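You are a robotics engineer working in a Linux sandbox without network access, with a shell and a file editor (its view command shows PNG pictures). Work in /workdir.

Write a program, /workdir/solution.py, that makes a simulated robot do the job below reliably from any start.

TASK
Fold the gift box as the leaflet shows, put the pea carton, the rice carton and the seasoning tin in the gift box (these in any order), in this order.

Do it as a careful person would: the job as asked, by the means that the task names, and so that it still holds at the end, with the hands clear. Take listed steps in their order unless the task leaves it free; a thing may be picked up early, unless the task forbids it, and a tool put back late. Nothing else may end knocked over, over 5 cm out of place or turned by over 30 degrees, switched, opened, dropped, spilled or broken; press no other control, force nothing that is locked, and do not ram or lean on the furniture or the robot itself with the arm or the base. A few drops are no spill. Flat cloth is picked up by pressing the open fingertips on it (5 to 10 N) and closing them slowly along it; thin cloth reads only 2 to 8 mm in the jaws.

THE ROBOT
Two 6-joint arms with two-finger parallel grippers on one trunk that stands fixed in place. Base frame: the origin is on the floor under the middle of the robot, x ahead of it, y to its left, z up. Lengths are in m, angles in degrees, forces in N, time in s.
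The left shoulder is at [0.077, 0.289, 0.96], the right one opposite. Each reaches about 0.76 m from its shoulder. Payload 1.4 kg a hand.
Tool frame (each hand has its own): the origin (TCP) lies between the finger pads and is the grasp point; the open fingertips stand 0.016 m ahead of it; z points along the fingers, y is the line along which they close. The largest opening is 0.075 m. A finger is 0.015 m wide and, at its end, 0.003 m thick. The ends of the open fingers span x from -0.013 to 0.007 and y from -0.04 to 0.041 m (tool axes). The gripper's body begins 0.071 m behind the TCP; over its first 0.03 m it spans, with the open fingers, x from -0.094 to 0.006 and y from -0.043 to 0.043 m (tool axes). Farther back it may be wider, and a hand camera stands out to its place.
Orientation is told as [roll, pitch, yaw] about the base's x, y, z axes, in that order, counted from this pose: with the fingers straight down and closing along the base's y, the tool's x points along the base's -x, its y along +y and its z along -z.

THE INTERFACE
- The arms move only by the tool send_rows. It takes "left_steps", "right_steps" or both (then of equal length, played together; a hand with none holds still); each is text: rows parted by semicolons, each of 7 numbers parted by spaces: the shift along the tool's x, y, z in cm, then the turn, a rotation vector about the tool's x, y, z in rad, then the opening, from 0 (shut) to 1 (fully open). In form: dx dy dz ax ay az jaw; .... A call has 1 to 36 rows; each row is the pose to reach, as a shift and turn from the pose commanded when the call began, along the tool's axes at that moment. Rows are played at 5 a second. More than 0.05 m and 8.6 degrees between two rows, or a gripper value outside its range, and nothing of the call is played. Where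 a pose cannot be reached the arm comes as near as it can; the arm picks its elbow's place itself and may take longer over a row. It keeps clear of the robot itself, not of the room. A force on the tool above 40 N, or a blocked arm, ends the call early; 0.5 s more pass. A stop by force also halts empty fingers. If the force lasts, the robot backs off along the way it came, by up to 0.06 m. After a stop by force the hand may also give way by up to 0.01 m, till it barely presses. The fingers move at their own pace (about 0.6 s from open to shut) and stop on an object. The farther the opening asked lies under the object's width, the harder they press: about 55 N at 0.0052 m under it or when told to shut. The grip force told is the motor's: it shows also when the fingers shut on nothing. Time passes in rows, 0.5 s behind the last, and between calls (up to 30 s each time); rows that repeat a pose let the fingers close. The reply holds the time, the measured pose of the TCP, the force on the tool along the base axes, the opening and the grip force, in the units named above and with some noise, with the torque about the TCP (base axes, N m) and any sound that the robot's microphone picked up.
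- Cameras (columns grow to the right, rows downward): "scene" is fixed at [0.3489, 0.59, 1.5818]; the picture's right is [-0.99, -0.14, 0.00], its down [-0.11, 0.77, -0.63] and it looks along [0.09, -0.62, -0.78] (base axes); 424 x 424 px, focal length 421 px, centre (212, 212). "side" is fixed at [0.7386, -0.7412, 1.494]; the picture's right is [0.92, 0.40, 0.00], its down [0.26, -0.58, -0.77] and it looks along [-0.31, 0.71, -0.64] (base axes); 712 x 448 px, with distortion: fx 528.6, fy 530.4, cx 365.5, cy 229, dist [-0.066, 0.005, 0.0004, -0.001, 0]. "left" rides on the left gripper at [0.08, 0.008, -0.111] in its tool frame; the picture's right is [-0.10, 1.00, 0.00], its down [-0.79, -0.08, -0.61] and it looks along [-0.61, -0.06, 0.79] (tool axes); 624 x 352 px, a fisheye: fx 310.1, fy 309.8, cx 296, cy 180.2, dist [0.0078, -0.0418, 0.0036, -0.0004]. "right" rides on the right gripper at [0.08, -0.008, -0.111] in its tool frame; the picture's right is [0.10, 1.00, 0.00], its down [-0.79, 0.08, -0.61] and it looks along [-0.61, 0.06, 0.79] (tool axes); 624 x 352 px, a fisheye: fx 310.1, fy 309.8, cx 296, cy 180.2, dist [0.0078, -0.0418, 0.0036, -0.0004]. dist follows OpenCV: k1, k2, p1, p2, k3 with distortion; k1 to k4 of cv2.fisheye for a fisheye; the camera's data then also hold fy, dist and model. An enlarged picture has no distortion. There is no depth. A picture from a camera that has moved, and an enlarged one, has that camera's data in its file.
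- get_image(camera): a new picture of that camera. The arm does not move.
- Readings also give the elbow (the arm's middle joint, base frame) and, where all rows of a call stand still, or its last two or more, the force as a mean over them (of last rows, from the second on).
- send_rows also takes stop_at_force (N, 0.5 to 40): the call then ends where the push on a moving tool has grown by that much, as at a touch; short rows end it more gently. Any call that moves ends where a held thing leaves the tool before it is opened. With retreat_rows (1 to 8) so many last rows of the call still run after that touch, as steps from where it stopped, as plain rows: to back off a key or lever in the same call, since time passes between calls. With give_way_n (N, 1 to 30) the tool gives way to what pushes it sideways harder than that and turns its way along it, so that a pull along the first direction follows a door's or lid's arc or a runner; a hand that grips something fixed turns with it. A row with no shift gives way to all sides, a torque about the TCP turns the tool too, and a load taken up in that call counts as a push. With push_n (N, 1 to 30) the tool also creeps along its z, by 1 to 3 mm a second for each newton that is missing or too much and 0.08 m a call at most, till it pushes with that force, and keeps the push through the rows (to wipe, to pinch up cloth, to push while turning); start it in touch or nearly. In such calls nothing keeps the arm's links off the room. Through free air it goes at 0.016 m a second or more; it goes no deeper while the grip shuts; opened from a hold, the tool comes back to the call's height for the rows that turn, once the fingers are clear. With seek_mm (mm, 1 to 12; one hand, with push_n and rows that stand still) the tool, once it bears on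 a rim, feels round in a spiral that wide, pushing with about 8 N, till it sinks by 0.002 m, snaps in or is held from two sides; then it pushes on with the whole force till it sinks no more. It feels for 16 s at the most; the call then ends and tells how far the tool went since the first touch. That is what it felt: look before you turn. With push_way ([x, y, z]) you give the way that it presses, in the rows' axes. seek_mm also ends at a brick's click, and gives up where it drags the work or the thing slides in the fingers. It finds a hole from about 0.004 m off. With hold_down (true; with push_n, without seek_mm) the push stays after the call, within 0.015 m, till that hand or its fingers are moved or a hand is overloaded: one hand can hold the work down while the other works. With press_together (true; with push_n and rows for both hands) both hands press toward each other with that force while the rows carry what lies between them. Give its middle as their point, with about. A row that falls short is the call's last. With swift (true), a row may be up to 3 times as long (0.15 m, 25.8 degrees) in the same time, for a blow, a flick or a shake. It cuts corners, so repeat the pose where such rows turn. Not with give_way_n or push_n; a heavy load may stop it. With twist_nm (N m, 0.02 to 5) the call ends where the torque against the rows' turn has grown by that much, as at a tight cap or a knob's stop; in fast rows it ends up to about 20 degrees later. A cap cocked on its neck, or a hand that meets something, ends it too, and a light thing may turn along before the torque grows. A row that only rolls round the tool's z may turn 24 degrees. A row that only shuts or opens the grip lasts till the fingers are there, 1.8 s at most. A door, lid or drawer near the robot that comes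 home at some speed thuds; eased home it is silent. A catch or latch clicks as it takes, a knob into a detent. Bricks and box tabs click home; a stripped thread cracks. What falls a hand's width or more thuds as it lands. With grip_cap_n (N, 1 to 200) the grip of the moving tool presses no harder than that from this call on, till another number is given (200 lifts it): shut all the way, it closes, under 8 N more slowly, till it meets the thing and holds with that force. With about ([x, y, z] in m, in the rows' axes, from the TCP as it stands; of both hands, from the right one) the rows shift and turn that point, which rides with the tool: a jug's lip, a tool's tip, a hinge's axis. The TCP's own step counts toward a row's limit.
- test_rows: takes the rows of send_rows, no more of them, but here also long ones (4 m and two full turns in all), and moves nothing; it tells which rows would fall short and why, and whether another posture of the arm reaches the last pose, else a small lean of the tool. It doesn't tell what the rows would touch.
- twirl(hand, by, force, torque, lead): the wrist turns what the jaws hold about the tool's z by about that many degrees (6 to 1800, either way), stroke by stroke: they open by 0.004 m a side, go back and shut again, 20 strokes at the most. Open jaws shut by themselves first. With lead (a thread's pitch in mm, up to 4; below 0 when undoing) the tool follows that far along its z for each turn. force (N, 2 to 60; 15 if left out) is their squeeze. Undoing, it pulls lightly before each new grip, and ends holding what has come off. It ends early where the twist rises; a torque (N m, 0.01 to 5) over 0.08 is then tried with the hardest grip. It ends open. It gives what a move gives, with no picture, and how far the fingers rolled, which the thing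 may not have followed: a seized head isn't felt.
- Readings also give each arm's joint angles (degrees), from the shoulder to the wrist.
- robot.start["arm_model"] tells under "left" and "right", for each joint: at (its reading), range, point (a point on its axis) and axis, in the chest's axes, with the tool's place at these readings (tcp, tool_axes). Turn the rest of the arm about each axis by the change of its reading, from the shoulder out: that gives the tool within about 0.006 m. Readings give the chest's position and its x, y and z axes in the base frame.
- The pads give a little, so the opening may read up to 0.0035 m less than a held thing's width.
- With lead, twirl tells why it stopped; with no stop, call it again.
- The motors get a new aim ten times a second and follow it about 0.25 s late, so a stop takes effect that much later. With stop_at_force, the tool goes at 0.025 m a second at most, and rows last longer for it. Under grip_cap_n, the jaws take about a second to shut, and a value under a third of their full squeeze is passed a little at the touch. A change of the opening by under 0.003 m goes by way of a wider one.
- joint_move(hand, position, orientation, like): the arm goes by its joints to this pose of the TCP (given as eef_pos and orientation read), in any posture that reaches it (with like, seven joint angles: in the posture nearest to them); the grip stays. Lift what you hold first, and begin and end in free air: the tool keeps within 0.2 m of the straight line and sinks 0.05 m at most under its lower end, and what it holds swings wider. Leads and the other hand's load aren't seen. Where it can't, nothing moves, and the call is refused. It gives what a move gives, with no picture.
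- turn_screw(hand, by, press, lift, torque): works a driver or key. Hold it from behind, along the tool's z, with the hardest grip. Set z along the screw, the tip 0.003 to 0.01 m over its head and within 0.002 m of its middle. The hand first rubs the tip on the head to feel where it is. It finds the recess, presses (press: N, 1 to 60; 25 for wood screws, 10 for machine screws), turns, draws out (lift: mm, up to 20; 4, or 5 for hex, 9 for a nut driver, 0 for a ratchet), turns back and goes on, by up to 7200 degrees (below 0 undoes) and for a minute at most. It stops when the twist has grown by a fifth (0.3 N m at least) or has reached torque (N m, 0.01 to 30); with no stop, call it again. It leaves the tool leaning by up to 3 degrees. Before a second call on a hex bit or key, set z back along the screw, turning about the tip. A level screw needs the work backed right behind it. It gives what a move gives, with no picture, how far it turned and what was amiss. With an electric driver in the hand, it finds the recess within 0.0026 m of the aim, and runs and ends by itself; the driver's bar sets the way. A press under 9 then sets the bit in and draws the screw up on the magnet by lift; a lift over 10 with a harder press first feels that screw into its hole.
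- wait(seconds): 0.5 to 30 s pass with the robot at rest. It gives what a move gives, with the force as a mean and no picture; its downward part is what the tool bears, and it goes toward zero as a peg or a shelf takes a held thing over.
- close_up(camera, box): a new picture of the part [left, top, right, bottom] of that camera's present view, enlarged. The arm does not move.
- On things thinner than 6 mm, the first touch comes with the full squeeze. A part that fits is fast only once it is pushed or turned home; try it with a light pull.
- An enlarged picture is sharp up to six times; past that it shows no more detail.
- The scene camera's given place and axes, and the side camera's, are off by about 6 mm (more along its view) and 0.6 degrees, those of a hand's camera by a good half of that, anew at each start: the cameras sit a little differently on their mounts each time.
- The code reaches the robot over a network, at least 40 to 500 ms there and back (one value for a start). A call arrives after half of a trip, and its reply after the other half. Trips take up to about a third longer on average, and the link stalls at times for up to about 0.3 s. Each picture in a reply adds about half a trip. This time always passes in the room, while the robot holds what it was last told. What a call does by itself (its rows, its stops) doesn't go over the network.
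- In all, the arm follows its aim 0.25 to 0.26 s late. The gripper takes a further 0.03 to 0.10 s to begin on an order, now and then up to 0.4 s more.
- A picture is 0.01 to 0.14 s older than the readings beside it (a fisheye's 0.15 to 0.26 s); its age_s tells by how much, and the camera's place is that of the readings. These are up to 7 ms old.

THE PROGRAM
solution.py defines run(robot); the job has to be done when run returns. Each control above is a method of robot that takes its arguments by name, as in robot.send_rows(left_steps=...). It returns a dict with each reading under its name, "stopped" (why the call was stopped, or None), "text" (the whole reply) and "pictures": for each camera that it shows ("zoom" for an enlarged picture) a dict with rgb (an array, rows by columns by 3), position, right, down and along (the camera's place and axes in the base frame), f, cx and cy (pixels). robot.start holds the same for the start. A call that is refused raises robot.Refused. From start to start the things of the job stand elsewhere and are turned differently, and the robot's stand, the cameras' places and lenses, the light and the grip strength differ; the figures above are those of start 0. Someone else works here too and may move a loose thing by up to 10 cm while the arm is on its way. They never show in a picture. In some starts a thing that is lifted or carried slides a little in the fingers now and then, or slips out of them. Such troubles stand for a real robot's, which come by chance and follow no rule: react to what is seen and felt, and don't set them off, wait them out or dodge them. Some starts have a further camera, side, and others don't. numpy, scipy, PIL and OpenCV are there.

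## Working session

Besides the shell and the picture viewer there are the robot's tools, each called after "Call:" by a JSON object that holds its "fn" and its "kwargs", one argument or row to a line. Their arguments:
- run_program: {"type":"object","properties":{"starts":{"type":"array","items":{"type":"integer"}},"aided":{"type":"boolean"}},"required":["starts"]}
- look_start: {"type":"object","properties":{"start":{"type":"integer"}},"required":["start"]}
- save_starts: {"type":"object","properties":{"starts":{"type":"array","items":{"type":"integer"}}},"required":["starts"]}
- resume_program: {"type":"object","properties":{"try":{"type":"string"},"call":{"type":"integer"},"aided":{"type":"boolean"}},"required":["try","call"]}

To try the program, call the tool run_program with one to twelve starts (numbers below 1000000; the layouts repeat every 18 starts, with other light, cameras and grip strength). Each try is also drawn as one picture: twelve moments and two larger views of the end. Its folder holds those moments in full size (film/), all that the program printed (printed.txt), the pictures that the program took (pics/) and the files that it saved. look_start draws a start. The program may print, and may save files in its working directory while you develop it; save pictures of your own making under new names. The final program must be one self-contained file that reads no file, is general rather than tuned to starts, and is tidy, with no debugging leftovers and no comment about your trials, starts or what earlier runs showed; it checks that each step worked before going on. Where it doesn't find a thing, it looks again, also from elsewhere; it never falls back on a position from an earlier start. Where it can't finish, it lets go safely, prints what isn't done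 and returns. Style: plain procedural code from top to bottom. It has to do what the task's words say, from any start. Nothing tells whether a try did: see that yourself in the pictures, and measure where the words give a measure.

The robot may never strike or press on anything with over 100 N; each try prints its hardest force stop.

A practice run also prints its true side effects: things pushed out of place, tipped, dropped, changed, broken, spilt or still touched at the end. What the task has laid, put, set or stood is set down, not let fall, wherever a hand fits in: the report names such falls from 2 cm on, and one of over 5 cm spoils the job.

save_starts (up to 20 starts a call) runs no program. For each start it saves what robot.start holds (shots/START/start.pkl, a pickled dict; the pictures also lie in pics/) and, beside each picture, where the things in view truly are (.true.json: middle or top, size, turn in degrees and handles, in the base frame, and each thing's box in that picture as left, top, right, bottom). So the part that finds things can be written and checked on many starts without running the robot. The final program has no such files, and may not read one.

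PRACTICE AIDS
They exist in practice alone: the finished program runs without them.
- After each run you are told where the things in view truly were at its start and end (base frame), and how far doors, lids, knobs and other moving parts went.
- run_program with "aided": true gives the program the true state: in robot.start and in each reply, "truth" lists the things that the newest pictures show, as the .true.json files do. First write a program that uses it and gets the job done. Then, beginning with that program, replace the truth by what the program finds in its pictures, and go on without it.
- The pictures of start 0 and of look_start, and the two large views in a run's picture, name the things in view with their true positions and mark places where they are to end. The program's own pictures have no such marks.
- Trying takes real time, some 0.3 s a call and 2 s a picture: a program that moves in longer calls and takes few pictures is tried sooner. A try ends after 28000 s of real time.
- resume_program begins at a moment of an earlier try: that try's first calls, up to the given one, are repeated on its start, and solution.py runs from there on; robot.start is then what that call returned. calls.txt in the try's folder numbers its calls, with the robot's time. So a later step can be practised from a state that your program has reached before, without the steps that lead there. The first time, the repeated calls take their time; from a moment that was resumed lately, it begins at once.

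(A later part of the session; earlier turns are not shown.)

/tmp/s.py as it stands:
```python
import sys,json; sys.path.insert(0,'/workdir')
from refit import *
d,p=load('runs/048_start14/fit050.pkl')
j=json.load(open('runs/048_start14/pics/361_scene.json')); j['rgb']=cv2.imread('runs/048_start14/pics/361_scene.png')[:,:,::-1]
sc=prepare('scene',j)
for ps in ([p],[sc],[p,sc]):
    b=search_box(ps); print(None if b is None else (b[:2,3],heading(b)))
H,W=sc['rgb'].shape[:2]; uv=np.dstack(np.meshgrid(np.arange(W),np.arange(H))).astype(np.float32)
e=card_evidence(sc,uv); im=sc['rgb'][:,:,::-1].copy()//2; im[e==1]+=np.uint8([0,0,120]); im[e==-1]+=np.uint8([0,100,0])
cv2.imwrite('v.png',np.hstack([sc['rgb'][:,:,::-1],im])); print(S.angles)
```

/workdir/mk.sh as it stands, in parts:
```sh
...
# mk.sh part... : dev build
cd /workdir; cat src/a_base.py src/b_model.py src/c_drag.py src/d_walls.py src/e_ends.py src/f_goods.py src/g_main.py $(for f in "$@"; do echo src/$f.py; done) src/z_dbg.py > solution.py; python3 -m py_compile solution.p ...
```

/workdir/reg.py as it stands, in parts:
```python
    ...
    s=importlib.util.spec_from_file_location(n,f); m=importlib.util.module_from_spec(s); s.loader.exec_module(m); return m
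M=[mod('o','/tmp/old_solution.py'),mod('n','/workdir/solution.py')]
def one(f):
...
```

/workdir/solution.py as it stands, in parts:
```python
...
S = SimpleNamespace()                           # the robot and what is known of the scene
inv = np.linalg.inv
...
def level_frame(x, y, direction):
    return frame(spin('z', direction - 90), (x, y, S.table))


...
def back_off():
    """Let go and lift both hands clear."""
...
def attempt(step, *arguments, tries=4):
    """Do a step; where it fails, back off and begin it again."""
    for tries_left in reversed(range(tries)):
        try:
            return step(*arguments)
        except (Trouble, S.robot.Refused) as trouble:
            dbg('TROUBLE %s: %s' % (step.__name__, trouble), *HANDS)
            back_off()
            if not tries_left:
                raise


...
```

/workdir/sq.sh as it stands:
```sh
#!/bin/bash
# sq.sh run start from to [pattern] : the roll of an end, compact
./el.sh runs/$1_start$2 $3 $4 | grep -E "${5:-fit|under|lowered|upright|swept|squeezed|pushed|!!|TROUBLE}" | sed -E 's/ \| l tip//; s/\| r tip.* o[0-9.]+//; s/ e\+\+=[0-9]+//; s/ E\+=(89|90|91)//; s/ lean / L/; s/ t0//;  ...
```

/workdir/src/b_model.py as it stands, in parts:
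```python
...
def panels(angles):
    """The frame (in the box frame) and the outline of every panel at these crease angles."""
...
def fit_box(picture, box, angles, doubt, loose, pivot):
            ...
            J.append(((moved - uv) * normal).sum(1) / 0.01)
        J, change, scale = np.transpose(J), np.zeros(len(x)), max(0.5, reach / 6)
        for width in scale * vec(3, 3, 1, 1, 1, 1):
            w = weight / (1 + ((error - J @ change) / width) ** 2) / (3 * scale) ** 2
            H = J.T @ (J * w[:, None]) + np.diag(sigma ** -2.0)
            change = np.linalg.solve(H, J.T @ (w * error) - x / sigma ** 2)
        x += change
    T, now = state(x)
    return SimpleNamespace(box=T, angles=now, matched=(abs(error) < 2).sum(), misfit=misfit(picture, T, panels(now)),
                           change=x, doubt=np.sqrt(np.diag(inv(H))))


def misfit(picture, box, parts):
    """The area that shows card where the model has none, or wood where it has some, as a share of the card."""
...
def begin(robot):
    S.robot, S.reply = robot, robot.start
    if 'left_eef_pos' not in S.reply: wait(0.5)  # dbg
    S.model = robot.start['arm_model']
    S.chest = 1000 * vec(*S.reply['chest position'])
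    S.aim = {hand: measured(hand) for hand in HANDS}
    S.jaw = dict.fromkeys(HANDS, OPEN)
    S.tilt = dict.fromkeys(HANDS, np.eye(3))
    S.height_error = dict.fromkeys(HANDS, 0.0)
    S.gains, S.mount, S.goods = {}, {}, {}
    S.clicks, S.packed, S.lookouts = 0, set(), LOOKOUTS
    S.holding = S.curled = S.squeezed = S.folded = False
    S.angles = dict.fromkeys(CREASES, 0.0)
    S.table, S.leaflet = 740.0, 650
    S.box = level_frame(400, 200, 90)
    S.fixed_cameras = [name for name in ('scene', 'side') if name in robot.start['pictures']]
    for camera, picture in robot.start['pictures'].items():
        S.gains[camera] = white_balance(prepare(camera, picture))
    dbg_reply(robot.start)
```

```bash
cd /workdir && cat src/c_drag.py src/d_walls.py src/f_goods.py src/z_dbg.py; ./sq.sh 059 48 480 600 | head -60
```

```text
# ---------------------------------------------------------------- sliding the flat blank

def between(start, goal, share):
    return level_frame(*(start[:2, 3] + share * (goal[:2, 3] - start[:2, 3])),
                       heading(start) + share * wrap(heading(goal) - heading(start)))


def drag(hand, goal, load=16):
    """Press both fingertips on the flat card, each on a panel of its own, and slide the box to a pose."""
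    start = S.box
    grasps = [(vec(95 * s, 128 * e, CARD), axes(closing)) for s in SIDES for e in SIDES for closing in (90, -90)
              if apply(goal, (95 * s, 128 * e, 0))[0] > S.table_edge + 45]
    spot, R = max(grasps, key=lambda grasp: room(hand, *[between(start, goal, share) @ frame(grasp[1], grasp[0] + TIP)
                                                        for share in (0, 0.5, 1)]))
    spread(hand)
    sight(hand, spot + UP * 100, R)
    T = land(hand, spot, R, load)
    spot, R = apply(T, TIP), T[:3, :3]
    start, friction = S.box, 0.3
    count = int(max(np.linalg.norm(goal - start) / 12, abs(wrap(heading(goal) - heading(start))) / 4)) + 1
    for first in range(0, count, 4):
        path = []
        for k in range(first + 1, min(first + 4, count) + 1):
            before = apply(S.box, spot)
            S.box = between(start, goal, k / count)
            ahead = spot - apply(inv(S.box), before)
            path.append(pose(hand, spot, R, TIP, load * (friction * ahead / np.linalg.norm(ahead) - UP)))
        stopped = move(hand, *path)
        dbg('drag', hand)
        lag = apply(in_box(hand), TIP) - spot
        if stopped or np.linalg.norm(lag) > 35:
            break
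        S.height_error[hand] += lag[2]
        force = S.reply[hand + '_contact_force']
        friction = np.clip(np.hypot(*force[:2]) / max(force[2], 1), 0.2, 0.5)
    S.box = S.box @ shift(*lag[:2])
    relax(hand)
    rise(hand, 90)


def survey_table():
    """Find the blank, and how much free table there is between its front edge and the leaflet."""
    hand = 'left'
    for x, y, yaw in ((None,) * 3, (330, 200, 0), (380, 330, -60), (380, 100, 0)):
        if x:
            travel(hand, frame(spin('z', yaw) @ DOWN, (x, y, S.table + 220)))
        calibrate_mount(hand)
        if find_box(hand):
            break
    else:
        raise Trouble('the box is not to be seen')
    extent = np.vstack([apply(S.box @ T, np.c_[outline, 0 * outline[:, 0]]) for T, outline in panels(S.angles)])[:, 0]
    travel(hand, frame(spin('z', 90) @ DOWN, (380, 270, S.table + 220)))
    calibrate_mount(hand)
    look(hand)
    picture = sort_pixels(hand)
    x, y = np.meshgrid(np.arange(100, 720, 5), np.arange(180, 480, 10), indexing='ij')
    uv = pixels(picture, apply(inv(picture['pose']), np.dstack([x, y, 0 * x + S.table]))).astype(np.float32)
    free, grey = (cv2.remap(mask.astype(np.uint8), uv[..., 0], uv[..., 1], cv2.INTER_NEAREST).sum(1)
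                  for mask in (picture['wood'] | picture['card'], picture[TIN]))
    blocked = x[grey > 2 + 0.2 * free, 0]
    S.table_edge = blocked[blocked < extent.min() + 20].max(initial=100)
    S.leaflet = blocked[blocked > extent.max() - 20].min(initial=720)
    S.turning_spot = (max(min(S.leaflet - 245, 330), S.table_edge + 60, 275), 305)
    dbg('edge %.0f leaflet %.0f blank %.0f %.0f' % (S.table_edge, S.leaflet, extent.min(), extent.max())); dbg_good(picture, TIN, None, 0)


# ---------------------------------------------------------------- the long walls

def pinch(hand, edge, closing, side, tilt=42, cap=16, load=25):
    """Crease a flat panel: one finger pins the card behind its hinge, the other draws its edge up."""
    R = axes(closing, -2.3 * side)
    outward = side * axes(closing)[:, 1]
    point = edge + outward * (6 - OPEN / 2) + UP * CARD / 2
    spread(hand)
    land(hand, point, R, load, finger(-side, 0.25 * OPEN))
    width = grip(hand, cap)
    dbg('pinch', hand)
    if width > 50:
        T, pin = in_box(hand), finger(-side, width)
        move(hand, *[pose(hand, apply(T, pin), rotmat(np.cross(outward, UP) * lean) @ T[:3, :3], pin,
                          -3 * outward - load * UP) for lean in np.arange(6, tilt + 1, 6)], rate=8.5)
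        dbg('   tilt', hand)
    spread(hand)
    move(hand, measured(hand), shift(z=40) @ measured(hand) @ shift(z=-30), step=15)


def wall_axes(s, lean):
    """Jaws across a long wall, the hand leaning this far toward the middle of the box."""
    return axes(180, -s * lean)


def along_wall():
    """The place along the walls where the left arm works most freely."""
    return np.clip(max(325, S.table_edge + 45) - S.box[0, 3], -50, 70)


def look_at_wall(s, *guesses):
    """Measure the box from over a low wall, or from its middle, where a high one is not seen edge on."""
    spot = vec(s * 60, along_wall(), 95) if guesses[0] < 45 else vec(0, along_wall(), 115)
    spread('left')
    sight('left', spot, wall_axes(s, 0), {('wall', s): 8, ('wall', -s): 2}, [{('wall', s): angle} for angle in guesses])
    return S.angles['wall', s]


def fold_wall(hand, s, peak):
    """Take a partly raised wall between the jaws, bend it far inward and hold it there till the crease has set."""
    angle, depth = S.angles['wall', s], 16
    first, radius = max(angle, 45), WALL - depth
    hinge = vec(s * HALF_WIDTH, along_wall(), CARD / 2)
    on_wall = lambda a, r: hinge + r * vec(s * cos(a), 0, sin(a))
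    bent = lambda a: pose(hand, on_wall(a, radius), wall_axes(s, a - 90), force=-UP * np.interp(a, [45, 90, 138, 156], [0, 3, 8, 24]))
    edge, R, at = on_wall(angle, WALL), wall_axes(s, first - 90), TIP + vec(0, -s * 7, -depth)
    travel(hand, pose(hand, edge, R, at + UP * 60))
    arrive(hand, pose(hand, edge, R, at + UP * (depth + 10)), jaw=30)
    move(hand, pose(hand, edge, R, at), step=8)
    dbg('astride', hand)
    move(hand, bent(first), jaw=0, step=5, rest=3, grip_cap_n=200)
    dbg('gripped', hand)
    if not 1 < opening(hand) < 6:
        raise Trouble('the left hand missed the wall')
    angles = np.linspace(first, peak, int((peak - first) / 5) + 2)
    move(hand, *map(bent, angles), rate=8.5)
    dbg('over', hand)
    wait(7)
    dbg('held', hand)
    move(hand, *map(bent, np.linspace(peak, sprung(peak), 12)), rate=8.5)
    spread(hand, 30)
    move(hand, measured(hand) @ shift(z=-50))
    S.angles['wall', s] = sprung(peak)
    for e in SIDES:
        S.angles['ear', s, e] = np.interp(peak, [140, 153], [0, -20])


def sprung(peak):
    """The angle to which a crease springs back after it was held at this one."""
    return 0.57 * peak


def lay_lengthwise():
    """Bring the box to point away from the robot, so that the hand can lean far across it."""
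    for _ in range(6):
        goal = level_frame(*S.turning_spot, 180 * round(heading(S.box) / 180))
        if np.linalg.norm(goal[:2, 3] - S.box[:2, 3]) < 30 and abs(wrap(heading(goal) - heading(S.box))) < 15:
            if abs(wrap(heading(S.box))) > 90:
                swap_ends()
            return
        if max(S.angles['wall', s] for s in SIDES) > 60:
            carry(goal)
        else:
            drag('left', goal)
        spread('left')
        sight('left', vec(0, 0, 150), S.box[:3, :3].T @ spin('z', -60) @ DOWN)
    raise Trouble('the blank does not slide into place')


def raise_wall(s, peak):
    guesses = [S.angles['wall', s], 25, 55]
    for _ in range(7):
        lay_lengthwise()
        angle = look_at_wall(s, *guesses)
        if angle > 70:
            return
        if angle < 14:
            pinch('left', vec(s * (HALF_WIDTH + WALL * cos(angle)), along_wall(), 0), 180, -s)
            guesses = [20, 5, 35]
        else:
            fold_wall('left', s, peak)
            guesses = [sprung(peak), 55, 25]
    raise Trouble('a long wall does not stay up')


# ---------------------------------------------------------------- the goods and how they look

PEAS, RICE, TIN = GOODS = ('pea carton', 'rice carton', 'seasoning tin')
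TALL = 44
WIDTH = {PEAS: 44, RICE: 44, TIN: 50}
LOOKOUTS = [(330, -190, 240, 0), (480, -210, 220, 0), (330, -330, 220, 0), (470, -330, 200, 0), (330, -60, 220, 20),
            (420, -300, 200, 70), (340, 60, 170, 100)]      # x, y, height and yaw of the right hand
TINTS = {PEAS: (-0.45, -0.1), RICE: (0, -0.48), TIN: (-0.15, 0.27), 'card': (0.56, 0.23), 'wood': (0, 0)}


def corners(name):
    """The corners of a thing, from its middle; a carton's length lies along X."""
    ring = [(25 * cos(a), 25 * sin(a)) for a in range(0, 360, 15)] if name == TIN else rectangle(-47.5, 47.5, -22, 22)
    return np.array([(x, y, side * TALL / 2) for x, y in ring for side in SIDES])


def sort_pixels(hand):
    """A new picture, placed where the hand truly is, with a mask for each colour and one for what is hidden."""
    picture = photograph(hand)
    picture['pose'] = actual(hand) @ inv(measured(hand)) @ picture['pose']
    hidden = grow(own_fingers(picture, hand, actual(hand)) | (picture['smooth'].max(-1) < 16), 5)
    tints = tint(picture['smooth']) - WOOD
    nearest = np.argmin([np.linalg.norm(tints - colour, axis=-1) for colour in TINTS.values()], 0)
    return dict(picture, hidden=hidden, **{name: (nearest == k) & ~hidden for k, name in enumerate(TINTS)})


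def blobs(mask):
    """The larger patches of a mask, each filled out to its convex hull; the largest first."""
    clean = solid(mask)
    count, labels, stats, _ = cv2.connectedComponentsWithStats(grow(clean, 2).astype(np.uint8))
    return [cv2.fillConvexPoly(np.zeros_like(clean), cv2.convexHull(cv2.findNonZero(clean * (labels == k))), 1).view(bool)
            for k in 1 + np.argsort(-stats[1:, cv2.CC_STAT_AREA])[:6] if stats[k, cv2.CC_STAT_AREA] > 250]


def fit_good(picture, name, blob, unknown):
    """The pose in which a thing's outline best matches a patch of its colour, and how well (1 at best)."""
    level = S.table + 7 + TALL / 2
    x, y = np.meshgrid(np.arange(S.table_edge + 15, 800, 6), np.arange(-550, 450, 6))
    uv = pixels(picture, apply(inv(picture['pose']), np.dstack([x, y, 0 * x + level])))
    miss = np.linalg.norm(uv - np.mean(np.nonzero(blob), 1)[::-1], axis=-1)
    if miss.min() > 8:
        return None, 0
    gain, points = np.where(blob, 1, np.where(unknown, 0, -1)).astype(np.int8), corners(name)
    place = lambda v: frame(spin('z', v[3]), v[:3])
    score = lambda v: gain[shadow(picture, apply(place(v), points))].sum() / blob.sum() - 0.01 * ((v[2] - level) / 8) ** 2
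    toward = vec(x.flat[miss.argmin()], y.flat[miss.argmin()], level) - picture['pose'][:3, 3]
    v = max([np.r_[picture['pose'][:3, 3] + toward, yaw] for yaw in range(0, 180, 15)], key=score)
    best, ways = score(v), np.vstack([np.eye(4)[[0, 1, 3]], np.r_[toward / np.linalg.norm(toward), 0]])
    for step in (12, 6, 3, 1.5, 0.7):
        for _ in range(6):
            better = max([v + step * side * way for way in ways for side in SIDES], key=score)
            if score(better) <= best:
                break
            v, best = better, score(better)
    covered = shadow(picture, apply(place(v), points))
    overlap = (covered & blob).sum()
    visible = overlap / (covered.sum() + 1)     # other things are grey too, so more of the tin has to show
    return place(v), min(overlap / ((covered & ~unknown) | blob).sum(), visible * (1 if name == TIN else 1.5))


def find_goods(names):
    """Look for these things with the right hand's camera. Tells which of them it made out."""
    picture = sort_pixels('right')
    patches = {name: blobs(picture[name]) for name in (PEAS, RICE)}
    cartons = np.any([picture['hidden']] + [found[0] for found in patches.values() if found], 0)
    patches[TIN] = blobs(picture[TIN] & ~grow(cartons, 2))
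    seen = []
    for name in names:
        unknown = cartons | picture['card']
        place, match = max([fit_good(picture, name, blob, unknown) for blob in patches[name]],
                           key=lambda fit: fit[1], default=(None, 0))
        dbg_good(picture, name, place, match)
        if match > 0.78:
            S.goods[name] = place
            seen.append(name)
    return seen


def survey_goods(names):
    """Look from one place after another, each time beginning with a new one. Tells which things were found."""
    spread('right')
    missing = set(names)
    for _ in range(len(S.lookouts)):
        if missing:
            x, y, height, yaw = S.lookouts[0]
            S.lookouts = S.lookouts[1:] + S.lookouts[:1]
            travel('right', frame(spin('z', yaw) @ DOWN, (x, y, S.table + height)))
            calibrate_mount('right')
            missing -= set(find_goods(missing))
    return set(names) - missing


# ---------------------------------------------------------------- packing

SLOTS = {PEAS: -58, RICE: 58, TIN: 0}           # along the box; the cartons lie across it
PADS = TIP - vec(3, 0, 6)                       # the point of the tool that comes to a thing's middle


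def clear_pose(x, y, direction):
    """The pose of the box, from this y on leftward, that keeps it off the goods and their board."""
    reach = np.abs(np.vstack([apply(T, np.c_[outline, 0 * outline[:, 0]]) for T, outline in panels(S.angles)])).max(0)
    for y in range(y, 300, 5):
        T = level_frame(x, y, direction)
        spots = [apply(inv(T), good[:3, 3]) for good in S.goods.values()]
        if all(np.linalg.norm(np.maximum(np.abs(spot) - (HALF_WIDTH, reach[1], 99), 0)) > 100 for spot in spots):
            break
    return T


def slot(name):
    return S.box @ shift(0, SLOTS[name], CARD + TALL / 2)


def around(middle, closing, lean, pitch, at=PADS):
    """The command that has the right hand's jaws round a thing with this middle."""
    return command('right', middle @ frame(axes(closing, lean, pitch), UP * 0.4 * abs(lean)) @ shift(*-at))


def plan_transfer(name):
    """The most upright way to take a thing and set it down level: closing directions for both, lean and pitch."""
    def easiest(middle, closings, lean, pitch):
        poses = [around(middle, closing, lean, pitch) for closing in closings]
        return max(zip([room('right', T, T @ shift(z=-75), shift(z=90) @ T) for T in poses], closings))

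    if name == TIN:     # the fingers go down best across the box, clear of the cartons
        takes, square, skews, leans = range(0, 360, 45), 0, (0, 15, -15, 30, -30), [0]
    else:
        takes, square, skews, leans = (90, 270), 90, [0], (0, 8, -8, 16, -16, 24, -24)
    sets = {(skew, pitch): easiest(slot(name), (square + skew, square + skew + 180), 0, pitch)
            for skew in skews for pitch in (0, -10, 10, -20, 20, -30, -40)}
    for lean, skew, pitch in sorted([(lean, *way) for lean in leans for way in sets if sets[way][0] > 6],
                                    key=lambda way: np.abs(way) @ (2, 2, 1)):
        space, closing = easiest(S.goods[name], takes, lean, pitch)
        if space > 6:
            return closing, sets[skew, pitch][1], lean, pitch
    raise Trouble('the %s is out of reach' % name)


def take_good(name):
    """Grip a thing and lift it. Tells how to turn the hand over the box, where the thing sits in it, and where it was."""
    hand = 'right'
    spread(hand)
    for _ in range(4):
        expected = S.goods[name]
        closing, set_closing, lean, pitch = plan_transfer(name)
        dbg('plan %s %s' % (name, (closing, set_closing, lean, pitch)))
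        travel(hand, around(expected, closing, lean, pitch) @ shift(z=-85))
        if not find_goods([name]):
            if not survey_goods([name]):
                break
            continue
        change = inv(expected) @ S.goods[name]
        twist = 0 if name == TIN else wrap(heading(change) - 90, 180)
        middle = S.goods[name] = expected @ frame(spin('z', twist), change[:3, 3])
        if np.linalg.norm(change[:2, 3]) > 25 or abs(twist) > 15:
            continue
        T = around(middle, closing, lean, pitch)
        arrive(hand, T @ shift(z=-45), jaw=WIDTH[name] + 16 if inside(name) else OPEN)
        move(hand, S.aim[hand] @ shift(z=45), step=12)
        at = apply(inv(actual(hand)), middle[:3, 3]) * (1, 0, 1)
        dbg('astride %s' % at, hand)
        if abs(at[2] - PADS[2]) < 16 and abs(grip(hand, 45) - WIDTH[name]) < 8:
            dbg('gripped', hand)
            origin = measured(hand)
            rise(hand, 90)
            return set_closing, pitch, at, origin
        spread(hand, min(OPEN, WIDTH[name] + 20))
        move(hand, measured(hand) @ shift(z=-85))
        spread(hand)
    raise Trouble('the %s could not be gripped' % name)


def check_hold(name):
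    if abs(opening('right') - WIDTH[name]) > 8:
        raise Trouble('the %s slipped out of the fingers' % name)


def lower(name, goal, margin=14):
    """Lower the held thing to where the hand has this command. Tells whether it got there, and then lets go."""
    hand = 'right'
    arrive(hand, shift(z=70) @ goal)
    move(hand, shift(z=-50) @ S.aim[hand])
    move(hand, shift(z=-32) @ S.aim[hand], step=7, rest=1)
    down = measured(hand)[2, 3] - goal[2, 3] < margin
    dbg('down %.1f' % (measured(hand)[2, 3] - goal[2, 3]), hand)
    check_hold(name)
    relax(hand)
    if down:
        spread(hand, opening(hand) + 10)
    rise(hand, 100)
    return down


def view_box(distance=190, along=0):
    """Measure the box with the right hand pointing at its middle from above."""
    ways = [axes(closing, 0, pitch) for pitch in (0, -10, -20) for closing in (90, 270)]
    spot = lambda R: vec(0, along, 25) - distance * R[:, 2]
    R = max(ways, key=lambda R: min(8, room('right', pose('right', spot(R), R))))
    spread('right')
    sight('right', spot(R), R)


def pack(name):
    """Set a thing in its place in the box; if that fails, set it back where it was."""
    hand = 'right'
    view_box()
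    closing, pitch, at, origin = take_good(name)
    held = frame(axes(closing, 0, pitch).T, at)
    try:
        for nudge in (0, 7, -7):
            expected = S.box
            toward_camera = axes(closing)[:, 0] * (75 if name == TIN else 35)
            check_hold(name)
            travel(hand, around(slot(name) @ shift(*toward_camera + UP * 100), closing, 0, pitch, at))
            check_hold(name)
            picture = past_fingers(hand)
            picture['smooth'][grow(shadow(picture, apply(measured(hand) @ held, corners(name))), 12)] = np.nan
            seen = look(hand, picture=picture) or find_box(hand, picture=picture)
            goal = around(slot(name) @ shift(y=nudge * (name == TIN)), closing, 0, pitch, at)
            if seen and apart(expected, S.box) < 30 and lower(name, goal):
                S.goods[name] = slot(name)
                return
        raise Trouble('the %s does not go into the box' % name)
    except (Trouble, S.robot.Refused):
        check_hold(name)
        travel(hand, shift(z=90) @ origin)
        lower(name, origin, margin=60)
        raise


def inside(name):
    """Whether a thing was last seen within the walls, give or take what the camera can tell."""
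    spread_out = np.abs(apply(inv(S.box) @ S.goods[name], corners(name))).max(0)
    return spread_out[0] < HALF_WIDTH + 16 and spread_out[1] < EAR_HINGE + 12


def check_packed():
    """Which things are seen lying in the box."""
    packed = set()
    for distance, along in ((190, 0), (150, -40), (150, 40)):
        if packed != set(GOODS):
            view_box(distance, along)
            packed |= set(filter(inside, find_goods(set(GOODS) - packed)))
    return packed


import re, pickle
np.set_printoptions(precision=1, suppress=True, linewidth=200)
LOG = open('log.txt', 'w'); LOG2 = open('moves.txt', 'w'); LAST = {}; TR = {}; SEEN = set(); CNT = [0]
def dbg_reply(r):
    if r.get('truth'):
        SEEN.clear()
        for t in r['truth']: TR[t['name']] = t; SEEN.add(t['name'])
    if 'left_eef_pos' in r and r is not S.robot.start:
        CNT[0] += 1
        for h in HANDS:
            if not hasattr(S, 'aim'): break
            if h in LAST and np.abs(LAST[h] - np.r_[measured(h)[:3, 3], opening(h)]).max() < 0.6: continue
            LAST[h] = np.r_[measured(h)[:3, 3], opening(h)]
            D = S.aim[h][:3, 3] - measured(h)[:3, 3]
            print('%5.1f %s at %s rpy %s aim-at %s rot %s F %s M %s o%.1f g%.0f q %s' % (r['time_s'], h[0], measured(h)[:3, 3], vec(*r[h + '_orientation']), D, rotvec(S.aim[h][:3, :3] @ measured(h)[:3, :3].T), vec(*r[h + '_contact_force']), r[h + '_wrist_torque'], opening(h), r[h + '_finger_force'], vec(*r[h + '_joint angles'])[JOINTS].round()), file=LOG2, flush=True)
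        ex = [l[:130] for l in r['text'].split('\n') if not re.match(r'(left|right|chest|time|stops)[_ ]', l) and 'as much as was asked' not in l and l.strip()]
        for l in r['text'].split('\n'):
            if 'as much as was asked' in l: print('      ', l[:200], file=LOG2)
        if ex: print('   !!', ex, file=LOG, flush=True)
def true_angles():
    if 'gift box' not in TR or not hasattr(S, 'box'): return {}
    b = TR['gift box']; flip = 1 if abs(wrap(b['yaw'] - heading(S.box))) < 90 else -1
    out = {}
    for n, t in TR.items():
        if 'now' not in t or not n.startswith('gift box '): continue
        w = n.split()[2:]; e = flip * (1 if 'right' in w else -1); s = flip * (1 if 'front' in w else -1)
        k = ('ear', s, e) if 'ear' in w else ('end', e) if 'outer' in w else ('top', e) if 'top' in w else ('inner', e) if 'inner' in w else ('wall', s)
        out[k] = (t['now'], n in SEEN)
    return out
def nm(k): return k[0][0].replace('e', 'E' if k[0] == 'end' else 'e') + ''.join('+' if v > 0 else '-' for v in k[1:])
def dbg(tag, *hands):
    s = '%4.0f %s' % (S.reply['time_s'], tag)
    for h in hands:
        T = in_box(h); y = T[:3, 1]
        s += ' | %s tip %s lean %.1f F %s o%.1f g%.0f' % (h[0], apply(T, TIP), np.degrees(np.arcsin(y[2])), (S.box[:3, :3].T @ S.reply[h + '_contact_force']).round(), opening(h), S.reply[h + '_finger_force'])
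    if hands and 'gift box' in TR:
        b = TR['gift box']; s += ' | box %s h%.0f t%s ' % ([round(v * 1000) for v in b['centre']], wrap(b['yaw'] - heading(S.box), 180) + heading(S.box), b['tilt'])
        s += ' '.join('%s%s%.0f' % (nm(k), '=' if seen else '?', v) for k, (v, seen) in sorted(true_angles().items()) if abs(v) > 1.5)
    print(s, file=LOG, flush=True)
NF = [0]
def dbg_fit(pic, fit, loose):
    NF[0] += 1; t = true_angles()
    pickle.dump(dict(pic={k: v for k, v in pic.items() if k != 'smooth'}, S={k: v for k, v in vars(S).items() if k != 'robot' and k != 'reply'}, reply={k: v for k, v in S.reply.items() if k != 'pictures'}, loose=loose, truth=t, fit=fit), open('fit%03d.pkl' % NF[0], 'wb'))
    if fit is None: return dbg('fit%d none' % NF[0])
    dbg('fit%d %d/%.3f d%s sd%s ' % (NF[0], fit.matched, fit.misfit, fit.change[:6], fit.doubt[:3]) + ' '.join('%s %.0f~%.0f(%s)' % (nm(k), fit.angles[k], d, '%.0f' % t[k][0] if k in t else '') for k, d in zip(loose, fit.doubt[6:])))
def dbg_snap(name, cam, P=None, r=200):
    if P is None: p = S.robot.get_image(camera=cam); dbg_reply(p); p = p['pictures'][cam]
    else:
        if cam not in S.__dict__.setdefault('dbgcam', {}) or cam in HANDS: S.dbgcam[cam] = {k: v for k, v in prepare(cam, S.robot.get_image(camera=cam)['pictures'][cam]).items() if k != 'smooth'}
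        pic = S.dbgcam[cam]; Q = apply(inv(pic['pose']), P); uv = pixels(pic, Q); w = pic['f'] * r / Q[2]; H, W = pic['rgb'].shape[:2]
        p = S.robot.close_up(camera=cam, box=[int(max(0, uv[0] - w)), int(max(0, uv[1] - w)), int(min(W, uv[0] + w)), int(min(H, uv[1] + w))]); dbg_reply(p); p = p['pictures']['zoom']
    NF[0] += 1; cv2.imwrite('s%03d_%s.png' % (NF[0], name), p['rgb'][:, :, ::-1])
def dbg_true_box(want):
    b = TR['gift box']; S.box = level_frame(b['centre'][0] * 1000, b['centre'][1] * 1000, wrap(b['yaw'] - want, 180) + want)
def dbg_save():
    NF[0] += 1; dbg('SAVE state%03d' % NF[0])
    pickle.dump({k: v for k, v in vars(S).items() if k not in ('robot', 'reply', 'dbgcam')}, open('state%03d.pkl' % NF[0], 'wb'))
def dbg_load(blob):
    import base64; vars(S).update(pickle.loads(base64.b64decode(blob)))
def dbg_good(pic, name, place, match):
    NF[0] += 1; t = TR.get(name)
    s = 'good%d %s match %.2f' % (NF[0], name[:4], match)
    if place is not None:
        s += ' at %s yaw %.0f' % (place[:3, 3], heading(place) - 90)
        if t: s += ' err %s %.0f%s' % (place[:3, 3] - 1000 * vec(*t['centre']), wrap(heading(place) - 90 - t['yaw'], 180), '' if name in SEEN else '?')
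    dbg(s)
    im = pic['rgb'][:, :, ::-1].copy(); im[pic['hidden']] //= 2
    for mask, col in ((pic[name], (255, 0, 0)), (None if place is None else shadow(pic, apply(place, corners(name))), (255, 0, 255))):
        if mask is not None: cv2.drawContours(im, cv2.findContours(mask.astype(np.uint8), cv2.RETR_LIST, cv2.CHAIN_APPROX_NONE)[0], -1, col, 1)
    cv2.putText(im, '%.2f' % match, (5, 340), 0, 0.7, (0, 255, 255), 2); cv2.imwrite('g%03d.png' % NF[0], im)
    pickle.dump(dict(pic={k: v for k, v in pic.items() if k in ('rgb', 'position', 'right', 'down', 'along', 'f', 'fy', 'cx', 'cy', 'dist', 'model')}, S={k: v for k, v in vars(S).items() if k not in ('robot', 'reply', 'dbgcam')}, reply={k: v for k, v in S.reply.items() if k != 'pictures'}, name=name, truth=t), open('good%03d.pkl' % NF[0], 'wb'))
 482 fit42 101/0 e-+ -1~1(-1) w+ 87~1(84) w- 85~1(87)
 515 fit43 84/0 w+ 88~1(84) w- 86~1(92)
 520 fit45 154/0 E+ 1~2(0) t+ -0~4(0) i+ 0~4(0)
 531 under [1 205 20] L-41 F [2 3 -1] o0  t9 w-=86
 533 lowered [1 207 19] L-40 F [-1 3 -0] o0  t5 E 13 i 7 t 8 w-=91
 538 upright [-2 115 48] L-11 F [1 9 4] o0 t3 i 2 t 4 w-=90 w 83
 542 swept [-0 136 77] L-25 F [-0 2 -1] o60 t6 i 4 t 6 w-=92
 545 swept [3 104 45] L-28 F [-1 1 4] o60 t6 i 18 t 65 w-=92 w 83
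 !! ['stopped in row 8 (left hand): the held thing left the tool; the commanded pose is no
 548 swept [1 103 28] L-2 F [-1 -1 3] o34 t4 E 87 i 60 t 73 w-=90 w 84
 550 swept [2 100 27] L-3 F [1 4 3] o31 t3 i 60 t 74 w-=89 w 84
 552 swept [4 105 16] F [-0 0 4] o26 i 61 t 88 w-=86 w 85
 554 squeezed [5 109 16] F [-1 6 6] o14 i 92 t 76 w-=86 w 85
 555 swept [3 103 10] F [0 0 2] o26 i 76 t 78 w-=86 w 85
 557 squeezed [3 110 10] F [-2 3 3] o8 i 111 t 69 w-=86 w 85
 !! ['click, click']
 560 pushed [4 110 -5] F [-1 1 13] o9 i 99 t 81 w-=86 w 85
 568 fit46 110/0 E+ 90~1(90) t+ 87~5(81) i+ 93~5(98)
 585 fit47 109/0 E+ 90~1(90) t+ 87~5(83) i+ 93~5(96)
 596 fit49 95/0 
```

```bash
cd /workdir && cp -r src src_060 && python3 - <<'E'
import re
p='src/b_model.py'; s=open(p).read()
s=s.replace("    S.box = level_frame(400, 200, 90)\n","    S.box = np.eye(4)\n")
open(p,'w').write(s)
E
cat > fin.py <<'E'
import re, ast, sys
src = ''.join(open('/workdir/src/%s.py' % n).read() for n in 'a_base b_model c_drag d_walls e_ends f_goods g_main'.split())
out = [l for l in src.split('\n') if not (re.match(r'\s*dbg\w*\(', l) or l.rstrip().endswith('# dbg'))]
s = '\n'.join(out)
s = s.replace(""", misfit=misfit(picture, T, panels(now)),
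                           change=x, doubt=np.sqrt(np.diag(inv(H))))""", ", misfit=misfit(picture, T, panels(now)))")
s = s.replace("        except (Trouble, S.robot.Refused) as trouble:\n            back_off()", "        except (Trouble, S.robot.Refused):\n            back_off()")
assert 'dbg' not in s and 'truth' not in s
ast.parse(s)
open(sys.argv[1] if len(sys.argv) > 1 else '/workdir/solution.py', 'w').write(s)
print(len(s.split('\n')), 'lines; longest', max(map(len, s.split('\n'))))
E
python3 fin.py /tmp/final.py; python3 -m pyflakes /tmp/final.py 2>&1 | head; ./mk.sh
```

```text
1408 lines; longest 134
python3.13: No module named pyflakes
```

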